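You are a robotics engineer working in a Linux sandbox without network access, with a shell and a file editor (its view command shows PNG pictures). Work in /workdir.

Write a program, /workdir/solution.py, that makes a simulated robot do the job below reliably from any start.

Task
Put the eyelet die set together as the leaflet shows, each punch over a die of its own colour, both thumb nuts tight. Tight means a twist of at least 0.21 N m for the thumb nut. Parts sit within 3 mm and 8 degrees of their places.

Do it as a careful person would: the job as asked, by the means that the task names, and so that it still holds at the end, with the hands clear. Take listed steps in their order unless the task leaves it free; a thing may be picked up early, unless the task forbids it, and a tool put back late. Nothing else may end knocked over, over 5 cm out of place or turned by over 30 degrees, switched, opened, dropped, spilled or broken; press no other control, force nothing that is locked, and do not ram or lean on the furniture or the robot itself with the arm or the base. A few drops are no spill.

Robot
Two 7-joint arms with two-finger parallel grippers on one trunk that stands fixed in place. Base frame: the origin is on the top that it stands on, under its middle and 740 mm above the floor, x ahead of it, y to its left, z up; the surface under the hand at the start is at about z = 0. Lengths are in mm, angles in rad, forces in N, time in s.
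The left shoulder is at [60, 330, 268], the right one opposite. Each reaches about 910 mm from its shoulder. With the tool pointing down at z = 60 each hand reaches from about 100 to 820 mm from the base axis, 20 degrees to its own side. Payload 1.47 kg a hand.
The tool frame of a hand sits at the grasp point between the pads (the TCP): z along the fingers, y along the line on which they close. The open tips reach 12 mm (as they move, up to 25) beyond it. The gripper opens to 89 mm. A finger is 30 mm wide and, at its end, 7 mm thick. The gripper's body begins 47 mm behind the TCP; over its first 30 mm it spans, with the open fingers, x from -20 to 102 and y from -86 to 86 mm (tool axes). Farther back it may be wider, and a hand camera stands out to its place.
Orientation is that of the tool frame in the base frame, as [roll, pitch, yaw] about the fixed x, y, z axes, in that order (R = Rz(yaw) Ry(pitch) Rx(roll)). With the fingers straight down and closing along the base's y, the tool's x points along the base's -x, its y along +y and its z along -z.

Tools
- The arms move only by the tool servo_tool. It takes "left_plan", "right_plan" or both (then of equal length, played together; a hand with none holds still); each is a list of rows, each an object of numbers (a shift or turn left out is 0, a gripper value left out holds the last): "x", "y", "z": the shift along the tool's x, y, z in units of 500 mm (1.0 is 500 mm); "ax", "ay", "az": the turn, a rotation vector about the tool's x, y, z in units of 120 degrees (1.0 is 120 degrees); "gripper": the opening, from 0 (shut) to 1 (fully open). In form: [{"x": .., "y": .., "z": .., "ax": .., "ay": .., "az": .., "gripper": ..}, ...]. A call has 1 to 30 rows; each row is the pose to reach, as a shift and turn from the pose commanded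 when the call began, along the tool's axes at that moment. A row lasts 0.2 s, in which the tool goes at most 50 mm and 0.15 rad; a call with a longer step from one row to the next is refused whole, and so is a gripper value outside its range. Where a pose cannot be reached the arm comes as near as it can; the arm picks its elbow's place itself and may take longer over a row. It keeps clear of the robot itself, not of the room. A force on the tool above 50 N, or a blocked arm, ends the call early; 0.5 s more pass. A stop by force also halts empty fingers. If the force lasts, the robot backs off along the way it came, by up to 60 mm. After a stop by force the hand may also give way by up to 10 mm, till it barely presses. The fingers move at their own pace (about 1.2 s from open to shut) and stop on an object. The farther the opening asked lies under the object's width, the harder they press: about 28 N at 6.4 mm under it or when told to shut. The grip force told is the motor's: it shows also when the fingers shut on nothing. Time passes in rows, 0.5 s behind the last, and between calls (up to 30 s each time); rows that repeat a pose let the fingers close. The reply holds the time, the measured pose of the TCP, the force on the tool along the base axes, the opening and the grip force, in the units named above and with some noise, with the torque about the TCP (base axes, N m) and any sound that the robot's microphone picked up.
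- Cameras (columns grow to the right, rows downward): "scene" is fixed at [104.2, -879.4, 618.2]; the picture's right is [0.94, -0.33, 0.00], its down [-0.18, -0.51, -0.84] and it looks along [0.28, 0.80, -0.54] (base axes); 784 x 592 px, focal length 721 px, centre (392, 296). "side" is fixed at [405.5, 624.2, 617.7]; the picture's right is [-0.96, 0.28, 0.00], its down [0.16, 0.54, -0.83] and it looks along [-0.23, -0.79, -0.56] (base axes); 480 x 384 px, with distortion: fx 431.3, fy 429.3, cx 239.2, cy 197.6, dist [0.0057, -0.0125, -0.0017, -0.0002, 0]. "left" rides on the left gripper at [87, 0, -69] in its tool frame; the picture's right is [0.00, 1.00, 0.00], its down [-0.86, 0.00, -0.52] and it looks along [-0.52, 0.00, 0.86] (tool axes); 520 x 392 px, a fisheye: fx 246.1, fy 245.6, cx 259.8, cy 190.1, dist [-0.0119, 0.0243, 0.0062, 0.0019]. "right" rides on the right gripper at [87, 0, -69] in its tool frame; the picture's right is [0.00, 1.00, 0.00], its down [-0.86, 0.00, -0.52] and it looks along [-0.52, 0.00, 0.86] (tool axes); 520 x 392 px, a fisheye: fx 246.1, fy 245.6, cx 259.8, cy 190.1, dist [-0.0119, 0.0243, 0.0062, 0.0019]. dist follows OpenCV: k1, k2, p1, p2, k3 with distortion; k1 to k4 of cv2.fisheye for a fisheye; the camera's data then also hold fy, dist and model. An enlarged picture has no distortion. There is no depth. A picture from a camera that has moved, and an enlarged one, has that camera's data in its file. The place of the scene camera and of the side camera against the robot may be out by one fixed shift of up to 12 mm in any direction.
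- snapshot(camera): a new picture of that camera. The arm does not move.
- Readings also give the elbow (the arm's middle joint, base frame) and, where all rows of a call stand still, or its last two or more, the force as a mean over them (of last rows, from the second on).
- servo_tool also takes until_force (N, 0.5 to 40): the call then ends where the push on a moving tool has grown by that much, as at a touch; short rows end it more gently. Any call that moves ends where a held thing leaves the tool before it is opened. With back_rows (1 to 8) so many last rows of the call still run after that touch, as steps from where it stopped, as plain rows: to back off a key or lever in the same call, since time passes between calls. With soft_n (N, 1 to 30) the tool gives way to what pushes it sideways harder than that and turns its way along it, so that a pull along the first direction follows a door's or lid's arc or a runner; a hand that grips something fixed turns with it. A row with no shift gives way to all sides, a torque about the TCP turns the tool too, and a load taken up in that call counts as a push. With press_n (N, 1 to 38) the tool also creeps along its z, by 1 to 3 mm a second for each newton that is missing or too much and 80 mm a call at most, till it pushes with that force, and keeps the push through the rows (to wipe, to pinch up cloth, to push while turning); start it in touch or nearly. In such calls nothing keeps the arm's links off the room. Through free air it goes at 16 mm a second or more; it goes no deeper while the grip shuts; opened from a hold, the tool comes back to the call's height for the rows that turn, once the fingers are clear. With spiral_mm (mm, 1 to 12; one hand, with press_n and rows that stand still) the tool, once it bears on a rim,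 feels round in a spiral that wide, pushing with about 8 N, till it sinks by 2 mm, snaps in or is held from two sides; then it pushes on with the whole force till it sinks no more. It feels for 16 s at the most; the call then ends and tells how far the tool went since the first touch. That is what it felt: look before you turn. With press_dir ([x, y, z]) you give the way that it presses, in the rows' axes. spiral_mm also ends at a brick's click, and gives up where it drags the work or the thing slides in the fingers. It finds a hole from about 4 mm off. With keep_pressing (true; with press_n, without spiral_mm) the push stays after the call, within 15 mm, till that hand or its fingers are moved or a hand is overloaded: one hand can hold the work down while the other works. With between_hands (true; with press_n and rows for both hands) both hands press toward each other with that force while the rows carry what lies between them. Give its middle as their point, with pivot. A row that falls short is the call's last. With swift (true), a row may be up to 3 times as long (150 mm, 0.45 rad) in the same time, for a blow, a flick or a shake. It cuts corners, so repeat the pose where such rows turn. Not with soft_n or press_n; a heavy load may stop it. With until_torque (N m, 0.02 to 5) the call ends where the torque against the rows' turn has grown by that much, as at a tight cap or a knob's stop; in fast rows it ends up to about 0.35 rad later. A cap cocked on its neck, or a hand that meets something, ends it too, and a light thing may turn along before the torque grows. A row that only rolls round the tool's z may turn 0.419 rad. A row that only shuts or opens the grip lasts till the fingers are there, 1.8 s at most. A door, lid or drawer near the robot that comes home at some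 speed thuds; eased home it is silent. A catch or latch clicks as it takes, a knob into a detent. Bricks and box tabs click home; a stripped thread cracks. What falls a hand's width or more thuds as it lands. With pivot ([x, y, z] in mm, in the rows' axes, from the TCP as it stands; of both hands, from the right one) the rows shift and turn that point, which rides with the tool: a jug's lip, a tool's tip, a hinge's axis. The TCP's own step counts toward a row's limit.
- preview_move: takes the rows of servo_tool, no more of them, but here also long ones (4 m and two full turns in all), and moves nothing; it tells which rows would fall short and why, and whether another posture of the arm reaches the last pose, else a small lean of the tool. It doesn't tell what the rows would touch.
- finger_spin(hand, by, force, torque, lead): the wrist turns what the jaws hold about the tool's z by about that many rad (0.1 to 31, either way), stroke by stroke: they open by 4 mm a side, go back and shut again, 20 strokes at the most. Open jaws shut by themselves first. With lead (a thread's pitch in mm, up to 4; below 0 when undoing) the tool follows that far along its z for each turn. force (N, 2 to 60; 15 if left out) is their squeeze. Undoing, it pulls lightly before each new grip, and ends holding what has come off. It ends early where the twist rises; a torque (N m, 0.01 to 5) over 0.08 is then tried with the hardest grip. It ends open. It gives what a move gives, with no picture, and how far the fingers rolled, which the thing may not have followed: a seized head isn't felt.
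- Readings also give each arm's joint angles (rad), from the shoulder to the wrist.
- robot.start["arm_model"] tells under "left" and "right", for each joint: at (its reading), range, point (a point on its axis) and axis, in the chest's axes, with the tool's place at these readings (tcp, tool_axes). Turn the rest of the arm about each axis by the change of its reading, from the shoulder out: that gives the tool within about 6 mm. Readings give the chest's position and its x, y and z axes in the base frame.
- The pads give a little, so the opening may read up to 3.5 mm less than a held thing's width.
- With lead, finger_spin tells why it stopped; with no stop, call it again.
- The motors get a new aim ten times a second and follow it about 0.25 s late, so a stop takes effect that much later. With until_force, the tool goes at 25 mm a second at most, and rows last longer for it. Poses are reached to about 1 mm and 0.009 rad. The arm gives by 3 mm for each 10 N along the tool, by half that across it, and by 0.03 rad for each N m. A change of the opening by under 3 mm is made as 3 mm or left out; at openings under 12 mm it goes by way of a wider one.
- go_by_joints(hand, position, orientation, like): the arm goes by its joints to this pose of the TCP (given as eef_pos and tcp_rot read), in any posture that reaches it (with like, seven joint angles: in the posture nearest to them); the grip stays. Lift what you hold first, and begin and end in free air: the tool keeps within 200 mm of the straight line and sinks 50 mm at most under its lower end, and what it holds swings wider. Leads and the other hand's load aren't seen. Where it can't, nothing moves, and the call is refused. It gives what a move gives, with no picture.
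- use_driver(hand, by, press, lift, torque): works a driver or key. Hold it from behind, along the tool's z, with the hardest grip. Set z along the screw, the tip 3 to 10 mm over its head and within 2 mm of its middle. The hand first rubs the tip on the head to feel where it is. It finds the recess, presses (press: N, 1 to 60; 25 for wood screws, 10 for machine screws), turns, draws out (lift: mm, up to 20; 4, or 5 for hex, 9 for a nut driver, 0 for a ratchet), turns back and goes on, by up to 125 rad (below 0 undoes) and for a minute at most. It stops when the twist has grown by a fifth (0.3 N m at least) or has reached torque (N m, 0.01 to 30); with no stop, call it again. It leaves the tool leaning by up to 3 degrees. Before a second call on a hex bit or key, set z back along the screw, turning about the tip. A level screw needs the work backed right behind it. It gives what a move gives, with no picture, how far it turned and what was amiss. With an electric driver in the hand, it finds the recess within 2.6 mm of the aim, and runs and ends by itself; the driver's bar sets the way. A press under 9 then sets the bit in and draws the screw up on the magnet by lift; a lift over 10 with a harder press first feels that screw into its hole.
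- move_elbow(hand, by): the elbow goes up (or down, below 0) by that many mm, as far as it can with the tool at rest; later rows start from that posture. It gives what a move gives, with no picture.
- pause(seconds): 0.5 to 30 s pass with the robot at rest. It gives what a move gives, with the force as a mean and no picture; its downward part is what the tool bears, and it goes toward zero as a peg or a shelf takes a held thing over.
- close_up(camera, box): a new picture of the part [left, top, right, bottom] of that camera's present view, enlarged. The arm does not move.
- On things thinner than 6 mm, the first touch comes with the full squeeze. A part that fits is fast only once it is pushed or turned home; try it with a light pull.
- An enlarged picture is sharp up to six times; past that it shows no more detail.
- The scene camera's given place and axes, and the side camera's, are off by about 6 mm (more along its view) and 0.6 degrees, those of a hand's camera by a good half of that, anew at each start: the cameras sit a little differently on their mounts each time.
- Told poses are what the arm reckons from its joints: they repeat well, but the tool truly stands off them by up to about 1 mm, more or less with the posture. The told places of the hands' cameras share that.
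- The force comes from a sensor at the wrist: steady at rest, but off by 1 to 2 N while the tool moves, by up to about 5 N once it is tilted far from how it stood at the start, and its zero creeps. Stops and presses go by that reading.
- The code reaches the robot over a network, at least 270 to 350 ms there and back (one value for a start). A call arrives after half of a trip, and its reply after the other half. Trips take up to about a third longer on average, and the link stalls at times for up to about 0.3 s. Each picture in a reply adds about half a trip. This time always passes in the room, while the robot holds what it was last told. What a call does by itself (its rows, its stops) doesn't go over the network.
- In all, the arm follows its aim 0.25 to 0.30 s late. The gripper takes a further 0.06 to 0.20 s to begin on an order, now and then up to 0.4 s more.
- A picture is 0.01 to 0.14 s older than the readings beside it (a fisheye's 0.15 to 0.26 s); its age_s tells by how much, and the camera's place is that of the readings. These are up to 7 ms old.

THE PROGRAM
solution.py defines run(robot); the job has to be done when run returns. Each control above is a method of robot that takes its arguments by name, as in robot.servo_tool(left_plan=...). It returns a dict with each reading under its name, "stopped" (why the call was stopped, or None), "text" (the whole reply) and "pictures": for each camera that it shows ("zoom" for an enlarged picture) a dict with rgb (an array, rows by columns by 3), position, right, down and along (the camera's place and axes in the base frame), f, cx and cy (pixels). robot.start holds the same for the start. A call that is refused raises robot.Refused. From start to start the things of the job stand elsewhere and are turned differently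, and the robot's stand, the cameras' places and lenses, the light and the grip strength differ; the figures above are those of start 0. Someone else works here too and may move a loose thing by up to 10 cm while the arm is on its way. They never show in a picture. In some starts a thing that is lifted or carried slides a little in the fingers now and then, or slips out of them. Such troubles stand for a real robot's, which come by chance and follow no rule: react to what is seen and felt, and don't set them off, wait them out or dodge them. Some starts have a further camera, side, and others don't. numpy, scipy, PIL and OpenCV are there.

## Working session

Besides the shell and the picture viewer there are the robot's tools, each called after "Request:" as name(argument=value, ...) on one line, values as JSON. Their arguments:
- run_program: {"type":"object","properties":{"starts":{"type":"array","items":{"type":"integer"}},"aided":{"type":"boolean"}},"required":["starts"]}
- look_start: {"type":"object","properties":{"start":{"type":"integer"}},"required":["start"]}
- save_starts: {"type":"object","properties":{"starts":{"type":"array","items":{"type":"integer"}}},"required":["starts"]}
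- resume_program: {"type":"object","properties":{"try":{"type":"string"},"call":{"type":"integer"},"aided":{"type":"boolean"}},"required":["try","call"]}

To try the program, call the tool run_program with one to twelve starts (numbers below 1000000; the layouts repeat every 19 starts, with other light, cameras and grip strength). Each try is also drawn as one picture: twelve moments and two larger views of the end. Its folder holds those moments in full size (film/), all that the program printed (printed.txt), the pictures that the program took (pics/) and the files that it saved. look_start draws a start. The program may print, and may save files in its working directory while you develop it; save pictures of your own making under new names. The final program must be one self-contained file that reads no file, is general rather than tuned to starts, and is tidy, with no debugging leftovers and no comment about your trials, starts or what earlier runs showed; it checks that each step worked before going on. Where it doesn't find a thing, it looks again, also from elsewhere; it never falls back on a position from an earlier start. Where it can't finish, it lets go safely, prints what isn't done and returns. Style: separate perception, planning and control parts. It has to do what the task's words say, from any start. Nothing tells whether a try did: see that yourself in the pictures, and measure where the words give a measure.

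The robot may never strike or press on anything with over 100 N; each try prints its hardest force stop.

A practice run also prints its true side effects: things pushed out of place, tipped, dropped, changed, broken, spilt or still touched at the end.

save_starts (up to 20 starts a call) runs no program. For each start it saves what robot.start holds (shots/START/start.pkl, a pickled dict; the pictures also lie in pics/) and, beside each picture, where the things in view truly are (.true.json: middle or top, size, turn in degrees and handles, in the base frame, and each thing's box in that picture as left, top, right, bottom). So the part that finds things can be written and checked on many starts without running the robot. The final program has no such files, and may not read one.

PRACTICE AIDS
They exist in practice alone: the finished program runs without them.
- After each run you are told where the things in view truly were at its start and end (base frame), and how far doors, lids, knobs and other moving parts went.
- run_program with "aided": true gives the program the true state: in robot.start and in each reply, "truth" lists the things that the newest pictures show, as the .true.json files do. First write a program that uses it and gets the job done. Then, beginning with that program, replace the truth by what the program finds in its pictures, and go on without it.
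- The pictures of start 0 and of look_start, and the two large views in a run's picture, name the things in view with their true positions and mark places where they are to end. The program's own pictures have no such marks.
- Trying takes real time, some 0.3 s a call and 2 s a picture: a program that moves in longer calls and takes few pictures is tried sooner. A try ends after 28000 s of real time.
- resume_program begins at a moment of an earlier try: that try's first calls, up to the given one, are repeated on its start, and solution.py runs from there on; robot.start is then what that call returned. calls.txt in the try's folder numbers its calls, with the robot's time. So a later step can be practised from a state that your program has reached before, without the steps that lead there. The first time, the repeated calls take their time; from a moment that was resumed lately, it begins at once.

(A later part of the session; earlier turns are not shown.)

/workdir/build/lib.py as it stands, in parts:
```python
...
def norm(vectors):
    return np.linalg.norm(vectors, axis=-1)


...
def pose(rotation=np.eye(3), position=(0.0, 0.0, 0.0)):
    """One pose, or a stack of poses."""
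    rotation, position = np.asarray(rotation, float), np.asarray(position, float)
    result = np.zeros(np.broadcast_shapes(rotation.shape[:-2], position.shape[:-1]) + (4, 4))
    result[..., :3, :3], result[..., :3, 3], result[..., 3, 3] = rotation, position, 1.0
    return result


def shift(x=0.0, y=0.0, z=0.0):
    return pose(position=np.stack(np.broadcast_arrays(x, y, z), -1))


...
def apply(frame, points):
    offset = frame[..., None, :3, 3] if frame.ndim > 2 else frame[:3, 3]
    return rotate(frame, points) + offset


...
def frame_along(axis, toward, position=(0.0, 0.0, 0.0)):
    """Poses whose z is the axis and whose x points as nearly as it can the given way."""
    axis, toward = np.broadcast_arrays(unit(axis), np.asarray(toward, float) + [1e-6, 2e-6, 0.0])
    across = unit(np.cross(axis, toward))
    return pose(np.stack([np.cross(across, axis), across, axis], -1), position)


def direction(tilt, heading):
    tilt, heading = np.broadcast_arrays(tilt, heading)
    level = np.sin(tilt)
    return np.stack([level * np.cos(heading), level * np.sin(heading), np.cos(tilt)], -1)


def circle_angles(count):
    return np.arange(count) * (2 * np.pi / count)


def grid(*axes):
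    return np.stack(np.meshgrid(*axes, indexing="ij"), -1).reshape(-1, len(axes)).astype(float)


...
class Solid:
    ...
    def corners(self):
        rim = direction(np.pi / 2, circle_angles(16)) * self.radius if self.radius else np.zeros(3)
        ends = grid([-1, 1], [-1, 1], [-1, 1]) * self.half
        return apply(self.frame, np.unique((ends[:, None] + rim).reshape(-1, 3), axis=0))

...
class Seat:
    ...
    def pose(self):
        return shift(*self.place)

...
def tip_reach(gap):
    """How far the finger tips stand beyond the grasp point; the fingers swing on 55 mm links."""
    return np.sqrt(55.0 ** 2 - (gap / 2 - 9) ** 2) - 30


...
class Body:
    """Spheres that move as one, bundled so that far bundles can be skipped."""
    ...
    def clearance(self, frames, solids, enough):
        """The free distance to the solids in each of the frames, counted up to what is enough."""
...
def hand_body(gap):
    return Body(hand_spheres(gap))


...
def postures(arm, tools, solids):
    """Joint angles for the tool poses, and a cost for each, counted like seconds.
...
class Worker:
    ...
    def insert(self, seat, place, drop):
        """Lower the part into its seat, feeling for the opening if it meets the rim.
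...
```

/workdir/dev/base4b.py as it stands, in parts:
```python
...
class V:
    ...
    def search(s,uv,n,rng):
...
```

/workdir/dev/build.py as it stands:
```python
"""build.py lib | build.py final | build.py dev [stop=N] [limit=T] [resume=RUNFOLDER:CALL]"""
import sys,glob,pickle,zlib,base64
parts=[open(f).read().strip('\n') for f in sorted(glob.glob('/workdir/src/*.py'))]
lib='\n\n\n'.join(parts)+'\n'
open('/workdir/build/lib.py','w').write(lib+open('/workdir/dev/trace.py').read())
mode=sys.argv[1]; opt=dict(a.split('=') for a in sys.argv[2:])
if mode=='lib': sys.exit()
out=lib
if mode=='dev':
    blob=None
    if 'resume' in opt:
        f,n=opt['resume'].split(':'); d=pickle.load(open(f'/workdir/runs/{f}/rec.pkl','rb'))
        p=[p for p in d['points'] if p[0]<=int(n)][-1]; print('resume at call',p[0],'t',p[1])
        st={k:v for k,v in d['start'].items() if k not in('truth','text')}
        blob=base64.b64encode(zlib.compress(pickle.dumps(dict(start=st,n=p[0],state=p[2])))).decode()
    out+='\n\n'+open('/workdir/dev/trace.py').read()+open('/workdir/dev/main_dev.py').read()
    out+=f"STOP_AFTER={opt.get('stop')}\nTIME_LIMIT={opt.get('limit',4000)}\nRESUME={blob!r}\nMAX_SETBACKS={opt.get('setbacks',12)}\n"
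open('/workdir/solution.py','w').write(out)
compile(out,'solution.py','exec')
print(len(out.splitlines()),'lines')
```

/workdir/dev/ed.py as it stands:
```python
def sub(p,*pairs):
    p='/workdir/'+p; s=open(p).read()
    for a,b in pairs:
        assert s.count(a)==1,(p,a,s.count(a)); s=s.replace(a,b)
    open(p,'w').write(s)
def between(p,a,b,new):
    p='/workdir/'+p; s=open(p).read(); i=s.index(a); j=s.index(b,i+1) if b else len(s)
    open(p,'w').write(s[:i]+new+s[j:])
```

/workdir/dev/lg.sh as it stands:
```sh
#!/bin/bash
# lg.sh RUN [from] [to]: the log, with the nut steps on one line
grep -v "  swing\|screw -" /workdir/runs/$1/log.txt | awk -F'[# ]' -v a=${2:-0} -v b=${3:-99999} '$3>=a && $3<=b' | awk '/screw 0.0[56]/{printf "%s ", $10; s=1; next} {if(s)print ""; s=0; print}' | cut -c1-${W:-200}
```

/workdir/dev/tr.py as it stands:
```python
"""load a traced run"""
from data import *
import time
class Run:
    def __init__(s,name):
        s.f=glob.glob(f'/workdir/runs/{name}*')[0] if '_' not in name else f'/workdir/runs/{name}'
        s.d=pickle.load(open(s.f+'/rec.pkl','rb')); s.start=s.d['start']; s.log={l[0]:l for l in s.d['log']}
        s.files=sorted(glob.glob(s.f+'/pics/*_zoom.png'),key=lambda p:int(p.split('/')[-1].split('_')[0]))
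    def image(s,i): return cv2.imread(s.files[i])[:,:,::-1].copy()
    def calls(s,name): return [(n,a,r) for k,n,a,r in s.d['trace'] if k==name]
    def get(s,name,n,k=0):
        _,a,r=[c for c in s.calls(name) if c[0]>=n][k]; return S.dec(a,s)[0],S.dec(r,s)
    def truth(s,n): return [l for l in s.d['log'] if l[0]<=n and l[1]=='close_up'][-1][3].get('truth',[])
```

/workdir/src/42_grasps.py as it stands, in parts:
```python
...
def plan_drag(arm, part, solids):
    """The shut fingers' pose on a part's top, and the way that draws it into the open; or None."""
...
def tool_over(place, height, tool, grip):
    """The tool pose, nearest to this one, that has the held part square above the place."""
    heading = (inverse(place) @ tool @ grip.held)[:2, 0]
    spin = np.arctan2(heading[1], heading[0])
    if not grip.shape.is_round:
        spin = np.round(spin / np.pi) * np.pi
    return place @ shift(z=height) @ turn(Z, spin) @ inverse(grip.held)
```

```bash
cd /workdir; W=190 dev/lg.sh 036_start38 318 375 | head -40; grep -i -A12 "side effect" runs/036_start38/*.txt | head -20; ls runs/036_start38
```

```text
[692 #319 p123]   inspect punch holder[ 350.7 -315.9   27.6] tilt0.1 m0.89 t1.00 e1703 | d[-0.28  0.12 -0.41] tilt0 dyaw-0.20 (2s)
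[692 #319 p123]   plan_move right c2 lean-0 held[ 0.    0.   22.67] w42 g0 p1 way2 gap+14 
[708 #325 p125]   fit_in_hand punch holder[ 350.4 -315.8   28.4] tilt0.1 m0.89 t1.00 e420 | d[0.45 0.16 0.45] tilt0 dyaw-0.10 moved[ 0.16  0.3  -0.12] rot0.1 
[711 #326 p125]    stop: stopped in row 8 (right hand): the held thing left the tool; the commanded pose is now the [ 350.4 -316.   138.3] F [-0.2, -0.9, 0.2] M [0.13, -0.03, -0.02] gap 10.7
[711 #326 p125] PRINT Trying again: stopped in row 8 (right hand): the held thing left the tool; the commanded pose is now the measured one
[713 #328 p125] look_around [ 350.6 -316.   138.3]
[723 #336 p129] FILL punch holder 0
[723 #336 p129]   plan_move right c2 lean-0 held[ 0.    0.   22.67] w42 g0 p1 way2 gap+14 
[723 #336 p129]   plan_move left NONE (25s)
[761 #342 p132]   inspect punch holder[ 354.5 -323.5   28. ] tilt0.1 m0.88 t1.00 e1618 | d[-0.5  -0.46  0.01] tilt0 dyaw-0.34 (2s)
[761 #342 p132]   plan_move right c3 lean-0 held[ 0.    0.   22.67] w42 g0 p1 way2 gap+14 
[777 #348 p134]   fit_in_hand punch holder[ 354.7 -322.9   28.4] tilt0.0 m0.89 t1.00 e420 | d[-0.27  0.09  0.37] tilt0 dyaw-0.37 moved[ 0.86  0.3  -0.25] rot0.4 
[786 #351 p135]   fit_in_hand punch holder[ 452.8 -140.3  134.7] tilt0.5 m0.86 t1.00 e403 | d[-0.16  0.68 -0.3 ] tilt1 dyaw-0.24 moved[-0.01  0.01  6.17] rot0.3 
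[788 #353 p136]   fit_die_set die shoe[ 449.3 -140.1   59.8] tilt0.0 m0.63 t0.68 e496 | d[-0.69  0.93 -0.23] tilt0 dyaw0.39 moved[-0.55  0.37 -0.48] 
[794 #357 p137]   fit_in_hand punch holder[ 451.5 -139.2  134.6] tilt0.3 m0.86 t1.00 e408 | d[-0.46 -0.24 -0.36] tilt0 dyaw0.16 moved[ 0.15  0.05 -0.14] rot0.0 
[797 #359 p138]   fit_die_set die shoe[ 449.6 -140.    60.5] tilt0.0 m0.63 t0.67 e459 | d[-0.4   0.97  0.51] tilt0 dyaw0.48 moved[0.28 0.02 0.26] 
[807 #362 p138]   insert drop 0.3 at[-0.12  0.86 -0.12] F[ 0.1 -0.6 -1.8] 
[817 #369 p140]   fit_die_set die shoe[ 449.6 -140.6   60.4] tilt0.1 m0.80 t0.65 e893 | d[-0.4   0.37  0.41] tilt0 dyaw0.40 moved[-0.08 -0.66  0.16] 
[817 #369 p140]   fit_at_seat punch holder[ 451.6 -140.2   71.4] tilt0.6 m0.90 t1.00 e955 | d[-0.44 -0.2   0.36] tilt0 dyaw0.41 at[0.14 0.42 0.19] 
[817 #369 p140] FILL eyelet punch -39
[817 #369 p140]   plan_move right NONE 
[817 #369 p140]   plan_move left NONE 
[817 #369 p140]   plan_move right NONE 
[817 #369 p140]   plan_move left NONE 
[817 #369 p140]   plan_move right c24 lean-180 held[  5.   -38.    31.17] w12 g22 p2 way2 gap+14 REST[299.73 -64.     3.88] tilt81 (2s)
[817 #369 p140]   plan_move left c24 lean-180 held[  5.   -38.    31.17] w12 g22 p2 way2 gap+14 REST[299.73 -64.     3.88] tilt81 (2s)
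[817 #369 p140]   plan_move right c23 lean-180 held[ 0.   38.   31.17] w12 g20 p1 way2 gap+14 REST[299.73 -64.     3.88] tilt81 (2s)
[817 #369 p140]   plan_move left c23 lean-180 held[  0.   -38.    31.17] w12 g20 p2 way2 gap+14 REST[299.73 -64.     3.88] tilt81 (2s)
[838 #375 p143]   inspect eyelet punch[459.7 108.8   7.3] tilt81.0 m0.67 t0.60 e138 | d[-0.26 -0.18  0.32] tilt81 (4s)
[838 #375 p143]   plan_move right NONE 
[838 #375 p143]   plan_move right c22 lean-180 held[ 0.   38.   31.17] w12 g20 p1 way2 gap+14 REST[299.73 -64.     3.88] tilt81 (2s)
calls.txt
film
film.png
log.txt
pics
printed.txt
rec.pkl
solution.py
```

```bash
cd /workdir; cat > /tmp/e.py <<'EOF'
import sys; sys.path.insert(0,'/workdir/dev')
from ed import *
between('src/42_grasps.py','def plan_drag(','def tool_over(','''def plan_drag(arm, part, solids):
    """The shut fingers' pose on a part's top, and the way that draws it into the open; or None."""
    skin = apply(part.pose, part.shape.skin)
    top = skin[skin[:, 2] > skin[:, 2].max() - 1.5].mean(0)
    walls = [solid for solid in solids if solid.corners()[:, 2].max() > skin[:, 2].min() + 3]
    headings, outline = direction(np.pi / 2, circle_angles(16)), Body(np.c_[skin, 0 * skin[:, 0]])
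    room = sum(np.minimum(30, outline.clearance(pose(position=length * headings), walls, 30))
               for length in (7, 14, 21, 28))
    offsets = pose(position=grid([0, -7, 7, -14, 14], [0, -4, 4], [0]))
    tools = np.vstack([tool @ offsets for tool in frame_along(-Z, headings, top + tip_reach(0) * Z)])
    strain = postures(arm, tools, solids)[1] + 0.4 * norm(tools[:, :2, 3] - top[:2])
    for way in 28 * headings[np.argsort(-room)[:4]]:
        clear = np.min([hand_body(0).clearance(shift(*(share * way)) @ tools, solids, 1.5)
                        for share in (0, 0.5, 1)], 0) >= 1.5
        costs = np.where(clear, strain - np.abs(tools[:, :3, 0] @ way) / 7, np.inf)
        if np.isfinite(costs.min()):
            return tools[costs.argmin()], way
    return None


''')
EOF
python3 /tmp/e.py; python3 dev/build.py lib; cd dev; python3 t_shank.py; cd ..; python3 dev/build.py dev
```

```text
[352.95  45.98   7.71] [ 0.04 -0.99  0.14] [338.32 -29.84   0.  ]
right c25 lean75 g21 p1 way2 gap+14 REST tilt82 4.028961420059204
(array([346.75,  39.59,  43.14]), array([-25.87,  10.72,   0.  ]))
(array([352.16,  41.33,  43.14]), array([-25.87,  10.72,   0.  ]))
2791 lines
```

Request:
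run_program(starts=[60,68,50,52,53], aided=true)

```text
start 60: the program ran to its end; ended at 1989 s after 903 calls; force stops 0; side effects: none; picture: runs/037_start60/film.png
truly, at the start (base frame, mm): die shoe middle [291.0, -216.0, 60.0], turned -85.0 degrees; eyelet die middle [120.0, 114.0, 13.0], turned -100.0 degrees; eyelet punch middle [440.0, 4.0, 7.0], turned 44.0 degrees; eyelet die middle [396.0, -167.0, 13.0], turned 158.0 degrees; eyelet punch middle [165.0, 7.0, 7.0], turned -15.0 degrees; hook die middle [170.0, -293.0, 11.0], turned -3.0 degrees; hook punch middle [514.0, 71.0, 22.0], turned -31.0 degrees; hook die middle [93.0, -119.0, 11.0], turned 152.0 degrees; hook punch middle [402.0, -255.0, 22.0], turned -174.0 degrees; die spring middle [108.0, 174.0, 22.0], turned 87.0 degrees; nylon collar middle [45.0, -172.0, 5.0], turned -158.0 degrees; die spring middle [310.0, -28.0, 31.0], turned 157.0 degrees; nylon collar middle [140.0, -91.0, 5.0], turned -88.0 degrees; punch holder middle [307.0, -364.0, 28.0], turned 179.0 degrees; striker plate middle [306.0, -438.0, 25.0], turned 179.0 degrees; edge fence middle [305.0, -500.0, 29.0], turned 179.0 degrees
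truly, at the end (base frame, mm): die shoe middle [291.0, -216.0, 60.0], turned -85.0 degrees; eyelet die middle [288.0, -203.0, 23.0], turned -103.0 degrees; eyelet punch middle [285.0, -177.0, 68.0], turned -84.0 degrees; eyelet die middle [285.0, -177.0, 23.0], turned 99.0 degrees; eyelet punch middle [288.0, -202.0, 68.0], turned -67.0 degrees; hook die middle [292.0, -255.0, 21.0], turned 91.0 degrees; hook punch middle [293.0, -255.0, 68.0], turned 51.0 degrees; hook die middle [290.0, -229.0, 21.0], turned 70.0 degrees; hook punch middle [290.0, -229.0, 68.0], turned -111.0 degrees; die spring middle [296.0, -290.0, 42.0], turned -166.0 degrees; nylon collar middle [296.0, -291.0, 103.0], turned -171.0 degrees; die spring middle [282.0, -142.0, 42.0], turned 138.0 degrees; nylon collar middle [282.0, -141.0, 103.0], turned -115.0 degrees; punch holder middle [289.0, -216.0, 71.0], turned -85.0 degrees; striker plate middle [289.0, -216.0, 94.0], turned -85.0 degrees; edge fence middle [324.0, -213.0, 28.0], turned -85.0 degrees
[1260 #560] Trying again: stopped in row 3 (right hand): the held thing left the tool; the commanded pose is now the measured one
[1424 #628] Trying again: the fingers did not get a good hold of the thumb nut
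filled 17 tight 2 t 1988.7 calls 903 cpu 356 real 3515

start 68: the program ran to its end; ended at 1868 s after 901 calls; force stops 0; side effects: none; picture: runs/037_start68/film.png
truly, at the start (base frame, mm): die shoe middle [339.0, -29.0, 60.0], turned -167.0 degrees; eyelet die middle [355.0, 147.0, 22.0], turned -97.0 degrees; eyelet punch middle [481.0, -1.0, 7.0], turned 45.0 degrees; eyelet die middle [182.0, 44.0, 13.0], turned 177.0 degrees; eyelet punch middle [453.0, 304.0, 7.0], turned -107.0 degrees; hook die middle [326.0, -130.0, 11.0], turned -16.0 degrees; hook punch middle [216.0, 271.0, 7.0], turned 79.0 degrees; hook die middle [498.0, 226.0, 11.0], turned 104.0 degrees; hook punch middle [191.0, 290.0, 22.0], turned -116.0 degrees; die spring middle [557.0, 263.0, 22.0], turned 106.0 degrees; nylon collar middle [168.0, 151.0, 5.0], turned -137.0 degrees; die spring middle [339.0, 49.0, 13.0], turned -1.0 degrees; nylon collar middle [189.0, -17.0, 5.0], turned 152.0 degrees; punch holder middle [331.0, -213.0, 28.0], turned -179.0 degrees; striker plate middle [332.0, -287.0, 25.0], turned -179.0 degrees; edge fence middle [332.0, -349.0, 29.0], turned -179.0 degrees
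truly, at the end (base frame, mm): die shoe middle [339.0, -29.0, 60.0], turned -167.0 degrees; eyelet die middle [351.0, -24.0, 23.0], turned 125.0 degrees; eyelet punch middle [377.0, -19.0, 68.0], turned 39.0 degrees; eyelet die middle [377.0, -18.0, 23.0], turned 157.0 degrees; eyelet punch middle [352.0, -24.0, 68.0], turned 113.0 degrees; hook die middle [300.0, -36.0, 21.0], turned -66.0 degrees; hook punch middle [301.0, -36.0, 68.0], turned -134.0 degrees; hook die middle [325.0, -30.0, 21.0], turned -6.0 degrees; hook punch middle [326.0, -30.0, 68.0], turned 123.0 degrees; die spring middle [412.0, -10.0, 42.0], turned 76.0 degrees; nylon collar middle [265.0, -43.0, 103.0], turned -158.0 degrees; die spring middle [265.0, -43.0, 42.0], turned 178.0 degrees; nylon collar middle [412.0, -11.0, 103.0], turned -170.0 degrees; punch holder middle [339.0, -27.0, 71.0], turned -168.0 degrees; striker plate middle [338.0, -27.0, 94.0], turned -168.0 degrees; edge fence middle [346.0, -61.0, 28.0], turned -168.0 degrees
[991 #460] Trying again: stopped in row 8 (left hand): the held thing left the tool; the commanded pose is now the measured one
filled 17 tight 2 t 1868.0 calls 901 cpu 350 real 3251

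start 50: the program ran to its end; ended at 1920 s after 913 calls; force stops 0; side effects: none; picture: runs/037_start50/film.png
truly, at the start (base frame, mm): die shoe middle [321.0, -100.0, 60.0], turned -90.0 degrees; eyelet die middle [200.0, -118.0, 13.0], turned -113.0 degrees; eyelet punch middle [245.0, 15.0, 7.0], turned 14.0 degrees; eyelet die middle [103.0, -8.0, 13.0], turned -67.0 degrees; eyelet punch middle [213.0, 135.0, 7.0], turned 105.0 degrees; hook die middle [394.0, -36.0, 11.0], turned -177.0 degrees; hook punch middle [422.0, -161.0, 22.0], turned -1.0 degrees; hook die middle [184.0, -44.0, 11.0], turned -65.0 degrees; hook punch middle [521.0, 251.0, 22.0], turned -10.0 degrees; die spring middle [600.0, 196.0, 22.0], turned -81.0 degrees; nylon collar middle [477.0, 132.0, 5.0], turned 49.0 degrees; die spring middle [376.0, 126.0, 31.0], turned 10.0 degrees; nylon collar middle [408.0, -93.0, 5.0], turned 140.0 degrees; punch holder middle [338.0, -290.0, 28.0], turned -171.0 degrees; striker plate middle [350.0, -363.0, 25.0], turned -171.0 degrees; edge fence middle [359.0, -425.0, 29.0], turned -171.0 degrees
truly, at the end (base frame, mm): die shoe middle [320.0, -100.0, 60.0], turned -90.0 degrees; eyelet die middle [318.0, -60.0, 23.0], turned -116.0 degrees; eyelet punch middle [318.0, -60.0, 68.0], turned -146.0 degrees; eyelet die middle [318.0, -86.0, 23.0], turned -148.0 degrees; eyelet punch middle [318.0, -86.0, 68.0], turned -152.0 degrees; hook die middle [318.0, -139.0, 21.0], turned -101.0 degrees; hook punch middle [318.0, -112.0, 68.0], turned -148.0 degrees; hook die middle [318.0, -113.0, 21.0], turned 21.0 degrees; hook punch middle [318.0, -138.0, 68.0], turned 82.0 degrees; die spring middle [318.0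, -174.0, 42.0], turned -141.0 degrees; nylon collar middle [317.0, -174.0, 103.0], turned 30.0 degrees; die spring middle [318.0, -25.0, 42.0], turned 13.0 degrees; nylon collar middle [318.0, -25.0, 103.0], turned 151.0 degrees; punch holder middle [318.0, -99.0, 71.0], turned -90.0 degrees; striker plate middle [318.0, -99.0, 94.0], turned -90.0 degrees; edge fence middle [353.0, -99.0, 28.0], turned -90.0 degrees
[602 #283] Trying again: the fingers did not get a good hold of the spring
filled 17 tight 2 t 1920.1 calls 913 cpu 342 real 3417

start 52: the program ran to its end; ended at 1981 s after 922 calls; force stops 0; side effects: none; picture: runs/037_start52/film.png
truly, at the start (base frame, mm): die shoe middle [231.0, -193.0, 60.0], turned -77.0 degrees; eyelet die middle [232.0, -43.0, 13.0], turned -112.0 degrees; eyelet punch middle [477.0, -177.0, 7.0], turned 122.0 degrees; eyelet die middle [551.0, 76.0, 13.0], turned -69.0 degrees; eyelet punch middle [282.0, 147.0, 7.0], turned 47.0 degrees; hook die middle [138.0, 148.0, 11.0], turned 89.0 degrees; hook punch middle [492.0, 128.0, 22.0], turned 48.0 degrees; hook die middle [89.0, -72.0, 11.0], turned 40.0 degrees; hook punch middle [205.0, 169.0, 22.0], turned -168.0 degrees; die spring middle [379.0, 72.0, 31.0], turned 32.0 degrees; nylon collar middle [408.0, -173.0, 5.0], turned -147.0 degrees; die spring middle [492.0, -44.0, 22.0], turned 140.0 degrees; nylon collar middle [490.0, 51.0, 5.0], turned -119.0 degrees; punch holder middle [287.0, -373.0, 28.0], turned -174.0 degrees; striker plate middle [295.0, -446.0, 25.0], turned -174.0 degrees; edge fence middle [301.0, -508.0, 29.0], turned -174.0 degrees
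truly, at the end (base frame, mm): die shoe middle [231.0, -192.0, 60.0], turned -77.0 degrees; eyelet die middle [225.0, -180.0, 23.0], turned 5.0 degrees; eyelet punch middle [219.0, -155.0, 68.0], turned 36.0 degrees; eyelet die middle [220.0, -155.0, 23.0], turned -104.0 degrees; eyelet punch middle [226.0, -179.0, 68.0], turned 99.0 degrees; hook die middle [237.0, -231.0, 21.0], turned 99.0 degrees; hook punch middle [231.0, -205.0, 68.0], turned 100.0 degrees; hook die middle [231.0, -205.0, 21.0], turned -25.0 degrees; hook punch middle [237.0, -230.0, 68.0], turned -94.0 degrees; die spring middle [244.0, -266.0, 42.0], turned -14.0 degrees; nylon collar middle [213.0, -119.0, 103.0], turned -108.0 degrees; die spring middle [212.0, -119.0, 42.0], turned 159.0 degrees; nylon collar middle [244.0, -266.0, 103.0], turned -170.0 degrees; punch holder middle [228.0, -192.0, 71.0], turned -77.0 degrees; striker plate middle [228.0, -192.0, 94.0], turned -78.0 degrees; edge fence middle [262.0, -185.0, 28.0], turned -78.0 degrees
[397 #182] Trying again: stopped in row 10 (left hand): the held thing left the tool; the commanded pose is now the measured one
[853 #378] Trying again: stopped in row 10 (left hand): the held thing left the tool; the commanded pose is now the measured one
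[1396 #633] Trying again: the fingers did not get a good hold of the thumb nut
filled 17 tight 2 t 1980.8 calls 922 cpu 356 real 3290

start 53: the program ran to its end; ended at 2288 s after 982 calls; force stops 0; side effects: none; picture: runs/037_start53/film.png
truly, at the start (base frame, mm): die shoe middle [281.0, -218.0, 60.0], turned -94.0 degrees; eyelet die middle [192.0, 116.0, 13.0], turned -106.0 degrees; eyelet punch middle [294.0, 142.0, 7.0], turned -83.0 degrees; eyelet die middle [454.0, -106.0, 13.0], turned 93.0 degrees; eyelet punch middle [513.0, 56.0, 7.0], turned -120.0 degrees; hook die middle [105.0, -114.0, 11.0], turned 170.0 degrees; hook punch middle [174.0, 16.0, 22.0], turned 65.0 degrees; hook die middle [379.0, -109.0, 11.0], turned 88.0 degrees; hook punch middle [331.0, 149.0, 12.0], turned 55.0 degrees; die spring middle [463.0, -178.0, 22.0], turned -100.0 degrees; nylon collar middle [135.0, -178.0, 5.0], turned 6.0 degrees; die spring middle [422.0, 122.0, 31.0], turned -165.0 degrees; nylon collar middle [186.0, 62.0, 5.0], turned -14.0 degrees; punch holder middle [274.0, -406.0, 28.0], turned 176.0 degrees; striker plate middle [269.0, -480.0, 25.0], turned 176.0 degrees; edge fence middle [264.0, -541.0, 29.0], turned 176.0 degrees
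truly, at the end (base frame, mm): die shoe middle [280.0, -218.0, 60.0], turned -94.0 degrees; eyelet die middle [278.0, -205.0, 23.0], turned -68.0 degrees; eyelet punch middle [278.0, -205.0, 68.0], turned -113.0 degrees; eyelet die middle [281.0, -179.0, 23.0], turned 68.0 degrees; eyelet punch middle [280.0, -178.0, 68.0], turned -119.0 degrees; hook die middle [275.0, -257.0, 21.0], turned 173.0 degrees; hook punch middle [276.0, -231.0, 68.0], turned -127.0 degrees; hook die middle [276.0, -231.0, 21.0], turned -23.0 degrees; hook punch middle [275.0, -257.0, 68.0], turned 32.0 degrees; die spring middle [282.0, -143.0, 42.0], turned -71.0 degrees; nylon collar middle [272.0, -292.0, 103.0], turned -2.0 degrees; die spring middle [272.0, -293.0, 42.0], turned 164.0 degrees; nylon collar middle [283.0, -143.0, 103.0], turned -36.0 degrees; punch holder middle [277.0, -217.0, 71.0], turned -94.0 degrees; striker plate middle [278.0, -218.0, 94.0], turned -94.0 degrees; edge fence middle [313.0, -220.0, 28.0], turned -94.0 degrees
[273 #128] Trying again: stopped in row 9 (left hand): the held thing left the tool; the commanded pose is now the measured one
[704 #283] Trying again: stopped in row 7 (right hand): the held thing left the tool; the commanded pose is now the measured one
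[1278 #535] Trying again: stopped in row 5 (right hand): the held thing left the tool; the commanded pose is now the measured one
[1616 #679] Trying again: the collar is not down in its seat
[1771 #735] Trying again: stopped in row 4 (right hand): the held thing left the tool; the commanded pose is now the measured one
filled 17 tight 2 t 2287.4 calls 982 cpu 475 real 4117
```

View /workdir/runs/037_start53/film.png

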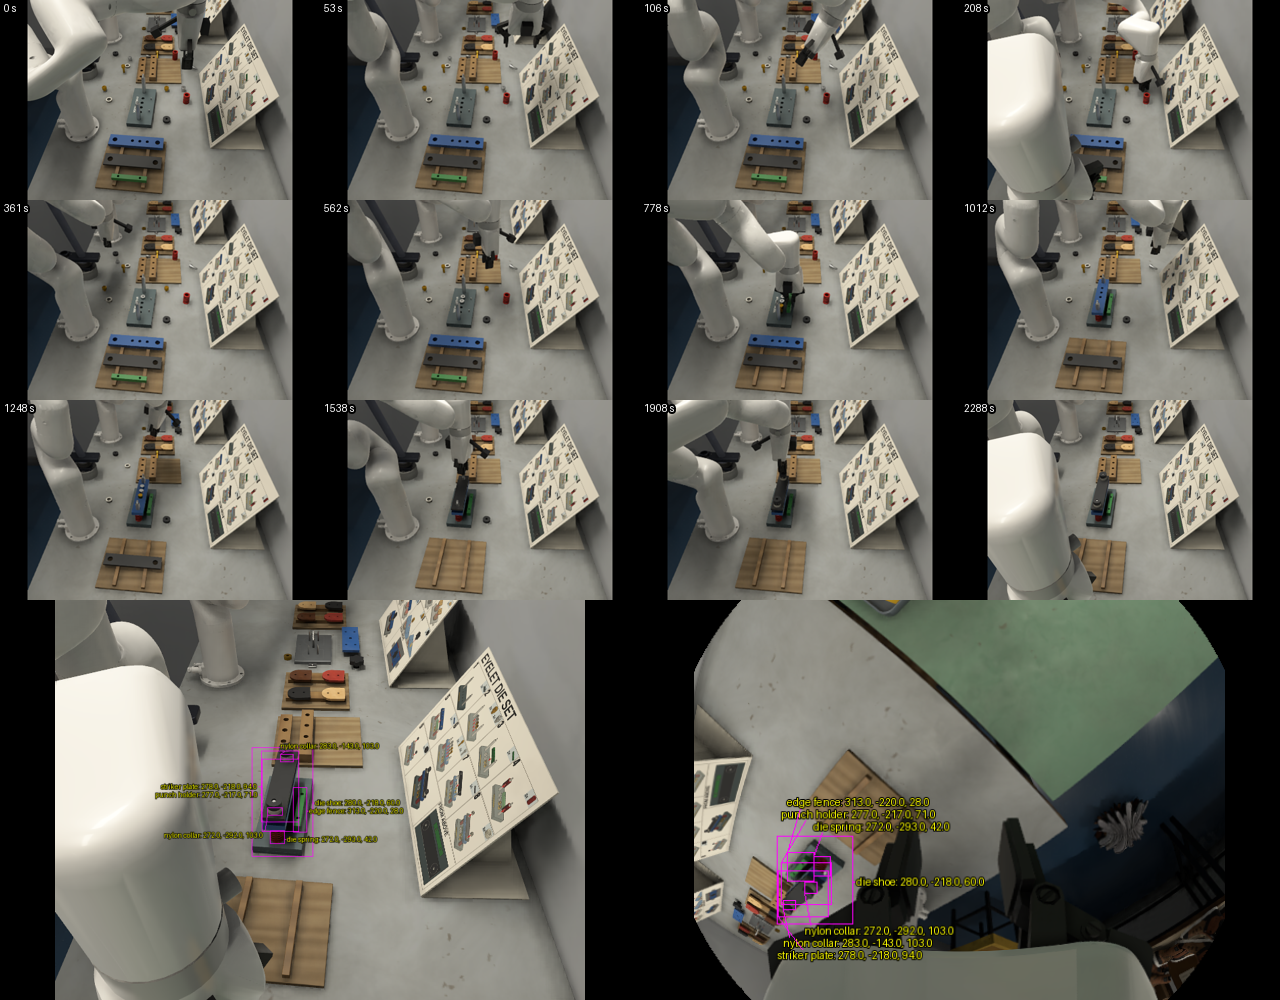

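```bash
cd /workdir; W=200 dev/lg.sh 037_start53 655 740 | grep -v "plan_move" | head -50; echo; W=200 dev/lg.sh 037_start60 615 645 | grep -v "plan_move" | head; echo;  W=200 dev/lg.sh 037_start50 272 300 | grep -v "plan_move" | head;  echo;  W=200 dev/lg.sh 037_start52 620 650 | grep -v "plan_move" | head
```

```text
[1571 #657 p241]   inspect collar[ 135.9 -177.4    5. ] tilt0.0 m0.82 t0.68 e251 | d[ 0.88  0.58 -0.  ] tilt0 
[1588 #663 p243]   fit_in_hand collar[ 136.6 -177.6    5.1] tilt0.2 m0.71 t0.00 e28 | d[0.56 0.44 0.07] tilt0 moved[0.11 0.59 0.03] rot0.1 
[1594 #666 p244]   fit_die_set die shoe[ 281.3 -218.    60.4] tilt0.2 m0.83 t0.20 e559 | d[0.26 0.05 0.4 ] tilt0 dyaw0.29 moved[-0.52  0.13  0.15] 
[1594 #667 p245]   fit_in_hand collar[ 274.8 -293.   137. ] tilt0.2 m0.85 t0.05 e50 | d[ 1.83 -0.02  0.01] tilt0 moved[-0.02  0.08  0.06] rot0.0 
[1600 #670 p246]   fit_die_set die shoe[ 281.1 -218.    60.6] tilt0.2 m0.85 t0.13 e561 | d[ 0.11 -0.04  0.56] tilt0 dyaw0.25 moved[-0.09 -0.09  0.31] 
[1600 #671 p247]   fit_in_hand collar[ 273.5 -293.3  133.7] tilt0.2 m0.83 t0.07 e48 | d[ 0.51 -0.33  0.66] tilt0 moved[-0.01 -0.02  0.05] rot0.0 
[1607 #673 p247]   insert drop 0.3 at[-0.08  0.35 -0.06] F[0.2 0.3 1. ] 
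[1616 #679 p249]   fit_die_set die shoe[ 281.1 -218.6   61.1] tilt0.2 m0.74 t0.29 e905 | d[ 0.13 -0.62  1.1 ] tilt0 dyaw0.35 moved[-0.02 -0.64  0.85] (3s)
[1616 #679 p249]   fit_at_seat collar[ 273.2 -292.5  101.6] tilt1.4 m0.83 t0.78 e143 | d[ 0.25  0.45 -1.4 ] tilt0 at[-0.64 -0.43 -2.34] 
[1616 #679 p249] PRINT Trying again: the collar is not down in its seat
[1616 #679 p249] FILL collar 75
[1639 #686 p252]   inspect collar[ 273.5 -292.6  103. ] tilt0.0 m0.90 t0.77 e259 | d[0.46 0.38 0.  ] tilt0 (5s)
[1639 #686 p252] FILL thumb nut -75
[1659 #692 p255]   inspect thumb nut[ 380.8 -284.7    7.5] tilt0.0 m0.76 t0.99 e270 
[1675 #698 p257]   fit_in_hand thumb nut[ 381.4 -286.3    7.1] tilt0.3 m0.72 t0.99 e63 moved[-0.73  0.58  0.71] rot0.6 
[1685 #701 p258]   fit_die_set die shoe[ 281.5 -216.4   60.5] tilt0.3 m0.70 t0.48 e701 | d[0.49 1.6  0.46] tilt0 dyaw0.64 moved[0.97 1.82 0.21] 
[1685 #702 p259]   fit_in_hand thumb nut[ 283.2 -143.3  140.4] tilt0.3 m0.67 t0.97 e71 moved[-0.07  0.13  0.15] rot0.2 
[1690 #705 p260]   fit_die_set die shoe[ 281.4 -217.2   60.5] tilt0.3 m0.72 t0.51 e750 | d[0.45 0.81 0.55] tilt0 dyaw0.38 moved[-0.06 -0.83  0.3 ] (2s)
[1690 #706 p261]   fit_in_hand thumb nut[ 282.4 -140.7  136.3] tilt0.1 m0.64 t0.97 e66 moved[-0.04  0.03 -0.01] rot0.1 
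[1698 #708 p261]    stop: stopped in row 5 (right hand): the force on the tool changed by as much as was asked; the  [ 282.9 -142.6  142.9] F [0.3, 0.2, 1.1] M [-0.06, 0.05, -0.01] gap 29.7 []
[1698 #708 p261]   insert drop -2 at[-0.11  0.49  0.27] F[0.3 0.2 1.1] 
[1721 #719 p263]   fit_die_set die shoe[ 281.2 -218.    61. ] tilt0.4 m0.83 t0.28 e847 | d[ 1.18 -0.    0.98] tilt0 dyaw0.40 moved[-0.11 -0.75  0.73] (2s)
[1721 #719 p263]   fit_at_seat thumb nut[ 283.1 -143.1  121.9] tilt1.1 m0.66 t1.00 e147 at[ 0.24  0.24 -0.65] 
[1721 #719 p263] FILL thumb nut 75
[1747 #726 p266]   inspect thumb nut[110.7 163.1   7.5] tilt0.0 m0.83 t0.98 e298 
[1764 #732 p268]   fit_in_hand thumb nut[108.9 163.9   7. ] tilt0.4 m0.80 t0.96 e71 moved[-1.49  0.57  0.13] rot0.6 
[1768 #734 p269]   fit_in_hand thumb nut[108.9 163.7 139.9] tilt0.5 m0.59 t0.95 e56 moved[0.03 0.05 0.01] rot0.2 
[1771 #735 p269]    stop: stopped in row 4 (right hand): the held thing left the tool; the commanded pose is now the [172.7  64.5 164.1] F [-0.3, 0.7, 0.6] M [-0.14, -0.04, -0.01] gap 0.0 []
[1771 #735 p269] PRINT Trying again: stopped in row 4 (right hand): the held thing left the tool; the commanded pose is now the measured one
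[1772 #736 p269] look_around [172.7  64.4 164.1]

[1399 #620 p227]   inspect thumb nut[ 171.5 -248.2    7.5] tilt0.0 m0.77 t0.99 e273 (2s)
[1407 #622 p227]   elbow [ 1.22 -0.89 -0.84  2.72 -0.33  1.51  0.81] -> [ 0.59 -0.62 -0.27  2.73  0.02  1.43  0.39] tool moved [ 0.1 -0.2  0.2] t: 1407.3
[1424 #628 p228] PRINT Trying again: the fingers did not get a good hold of the thumb nut
[1424 #628 p228] look_around [ 171.49 -248.17    7.5 ]
[1437 #636 p232] FILL thumb nut 75

[580 #276 p103]   inspect spring[600.  195.5  22. ] tilt0.0 m0.70 t1.00 e267 | d[ 0.04 -0.45  0.  ] tilt0 (2s)
[602 #283 p104] PRINT Trying again: the fingers did not get a good hold of the spring
[602 #283 p104] look_around [600.04 195.55  22.  ]
[611 #291 p108] FILL spring 75
[642 #296 p110]   inspect spring[671.5 239.9  22. ] tilt0.0 m0.89 t1.00 e275 | d[ 0.55 -0.06  0.  ] tilt0 (3s)

[1362 #620 p227]   fit_die_set die shoe[ 230.7 -192.7   59.8] tilt0.2 m0.74 t0.25 e815 | d[-0.26  0.28 -0.22] tilt0 dyaw-0.33 moved[ 0.47 -0.72 -0.47] (2s)
[1362 #620 p227]   fit_at_seat collar[ 244.7 -266.2  103.1] tilt0.2 m0.95 t0.81 e220 | d[-0.28 -0.16  0.09] tilt0 at[-0.21  0.13  0.46] 
[1362 #620 p227] FILL thumb nut -75
[1376 #626 p230]   inspect thumb nut[ 358.4 -257.7    7.5] tilt0.0 m0.78 t1.00 e280 (2s)
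[1396 #633 p231] PRINT Trying again: the fingers did not get a good hold of the thumb nut
[1396 #633 p231] look_around [ 358.41 -257.72    7.5 ]
[1407 #642 p235] FILL thumb nut -75
[1429 #648 p238]   inspect thumb nut[ 401.6 -200.2    7.5] tilt0.0 m0.76 t1.00 e259 (2s)
```

```bash
cd /workdir; grep -E "inspect (edge|punch h|striker)" runs/037_start50/log.txt | cut -c1-140; cat src/31_fit.py; python3 - <<'EOF'
import sys,re; sys.path.insert(0,'/workdir/dev')
from tr import *
R=Run('037_start50'); ims=[]
for l in open(R.f+'/log.txt'):
    if re.search('inspect (edge|punch h|striker)',l):
        p=int(re.search(r' p(\d+)\]',l).group(1)); ims+=[cv2.resize(R.image(p-k),(520,520))[:,:,::-1] for k in (1,2)]
cv2.imwrite('/workdir/view/m.png',np.vstack([np.hstack(ims[0::2]),np.hstack(ims[1::2])]))
EOF
```

```text
[454 #215 p81]   inspect edge fence[ 359.4 -424.9   29.1] tilt0.2 m0.94 t1.00 e1029 | d[0.44 0.15 0.07] tilt0 dyaw179.94 (5s)
[713 #327 p121]   inspect punch holder[ 338.1 -290.4   28.1] tilt0.0 m0.94 t1.00 e1713 | d[ 0.13 -0.38  0.11] tilt0 dyaw-0.03 (2s)
[1146 #515 p188]   inspect striker plate[ 349.3 -363.8   25.8] tilt0.3 m0.72 t1.00 e1211 | d[-0.66 -0.76  0.8 ] tilt0 dyaw179.87 (4s)
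def crowding(places, pieces):
    """For each piece of edge in a picture, given in mm: how many of them run along there."""
    ways, headings = places[:, None] - places, unit(pieces)
    along = dot(ways, headings)
    nearness = np.exp(-0.5 * (along ** 2 / 1.5 ** 2 + (dot(ways, ways) - along ** 2) / 0.8 ** 2))
    return np.maximum(1, (nearness * (headings @ headings.T) ** 4) @ norm(pieces) / 3.8)


def edge_errors(thing, view, occluders, reach, pivot):
    """How far the thing's edges lie from the picture's.

    Returns the errors in mm, their weights, the edges' seen lengths, and the errors' slopes
    against a twist of the thing about the pivot and against a twist of the camera.
    """
    to_camera = inverse(view.camera) @ thing.pose
    edges = thing.shape.outline(inverse(to_camera)[:3, 3])
    edges = edges[view.shows(view.project(apply(to_camera, edges[:, :3])))]
    edges = edges[~hidden(occluders, view.eye, apply(thing.pose, edges[:, :3]), -0.4)]
    if not len(edges):
        return np.zeros(0), np.zeros(0), np.zeros(0), np.zeros((0, 12))
    points = apply(to_camera, edges[:, :3])
    pixels, scale = view.project(points), view.focal / points[:, 2]
    pieces = view.project(points + rotate(to_camera, edges[:, 3:])) - pixels
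    normals, lengths = unit(pieces[:, ::-1] * [-1, 1]), norm(pieces) / scale
    if thing.shape.is_round:
        lengths /= crowding(pixels / scale.mean(), pieces / scale.mean())
    offsets, clear = view.nearest_edges(pixels, normals, max(0.8, reach * scale.mean()))
    slope = np.c_[normals, -dot(normals, points[:, :2]) / points[:, 2]]
    to_pivot = inverse(pivot) @ view.camera
    own = rotate(to_pivot, slope)
    slopes = [own, np.cross(apply(to_pivot, points), own), -slope, -np.cross(points, slope)]
    return offsets / scale, clear, lengths, np.hstack(slopes)


def colours_seen(thing, view, occluders):
    points = apply(thing.pose, thing.shape.core)
    pixels = view.pixels(points)
    seen = view.shows(pixels) & ~hidden(occluders, view.eye, points, -0.4)
    return view.colour_at(thing.shape.colour, pixels[seen])


def colour_weight(shape):
    """How many mm of edge one point of the right colour is worth."""
    return (50 if shape.is_round else 300) / len(shape.core)


def refine(thing, views, freedom, occluders, reaches, pivot=None, mount=None):
    """The thing moved onto the edges in the pictures, looking less far for them each time.

    The freedom is how far it may be expected to shift along and turn about the pivot's axes, by
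    default the base's axes at its centre.  A camera mount that is handed in, and that the views
    share, is corrected along with it.
    """
    thing = Thing(thing.shape, thing.pose)
    pivot = pose(position=thing.centre) if pivot is None else pivot
    spread = np.r_[freedom, np.repeat([4.0, 0.008], 3) * (mount is not None)]
    moved = np.zeros(12)
    for reach in reaches:
        measured = [edge_errors(thing, view, occluders, reach, pivot) for view in views]
        errors, clear, lengths, slopes = map(np.concatenate, zip(*measured))
        slopes *= spread
        trust, step = clear * np.minimum(lengths, 2) / (2 * reach) ** 2, np.zeros(12)
        for _ in range(3):
            weighted = slopes.T * trust / (1 + ((errors - slopes @ step) / reach) ** 2) ** 2
            step = np.linalg.solve(weighted @ slopes + np.eye(12), weighted @ errors - moved)
        moved += step
        thing.pose = pivot @ from_twist((step * spread)[:6]) @ inverse(pivot) @ thing.pose
        if mount is not None:
            mount[:] = mount @ from_twist((step * spread)[6:])
    found = clear * np.exp(-0.5 * ((errors - slopes @ step) / (0.1 + reaches[-1])) ** 2)
    thing.match = found @ lengths / max(lengths.sum(), 1e-6)
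    tints = np.concatenate([colours_seen(thing, view, occluders) for view in views])
    thing.tint = tints.mean() if len(tints) else 0.0
    thing.evidence = (found - 0.35) @ lengths + colour_weight(thing.shape) * (tints - 0.5).sum()
    return thing
```

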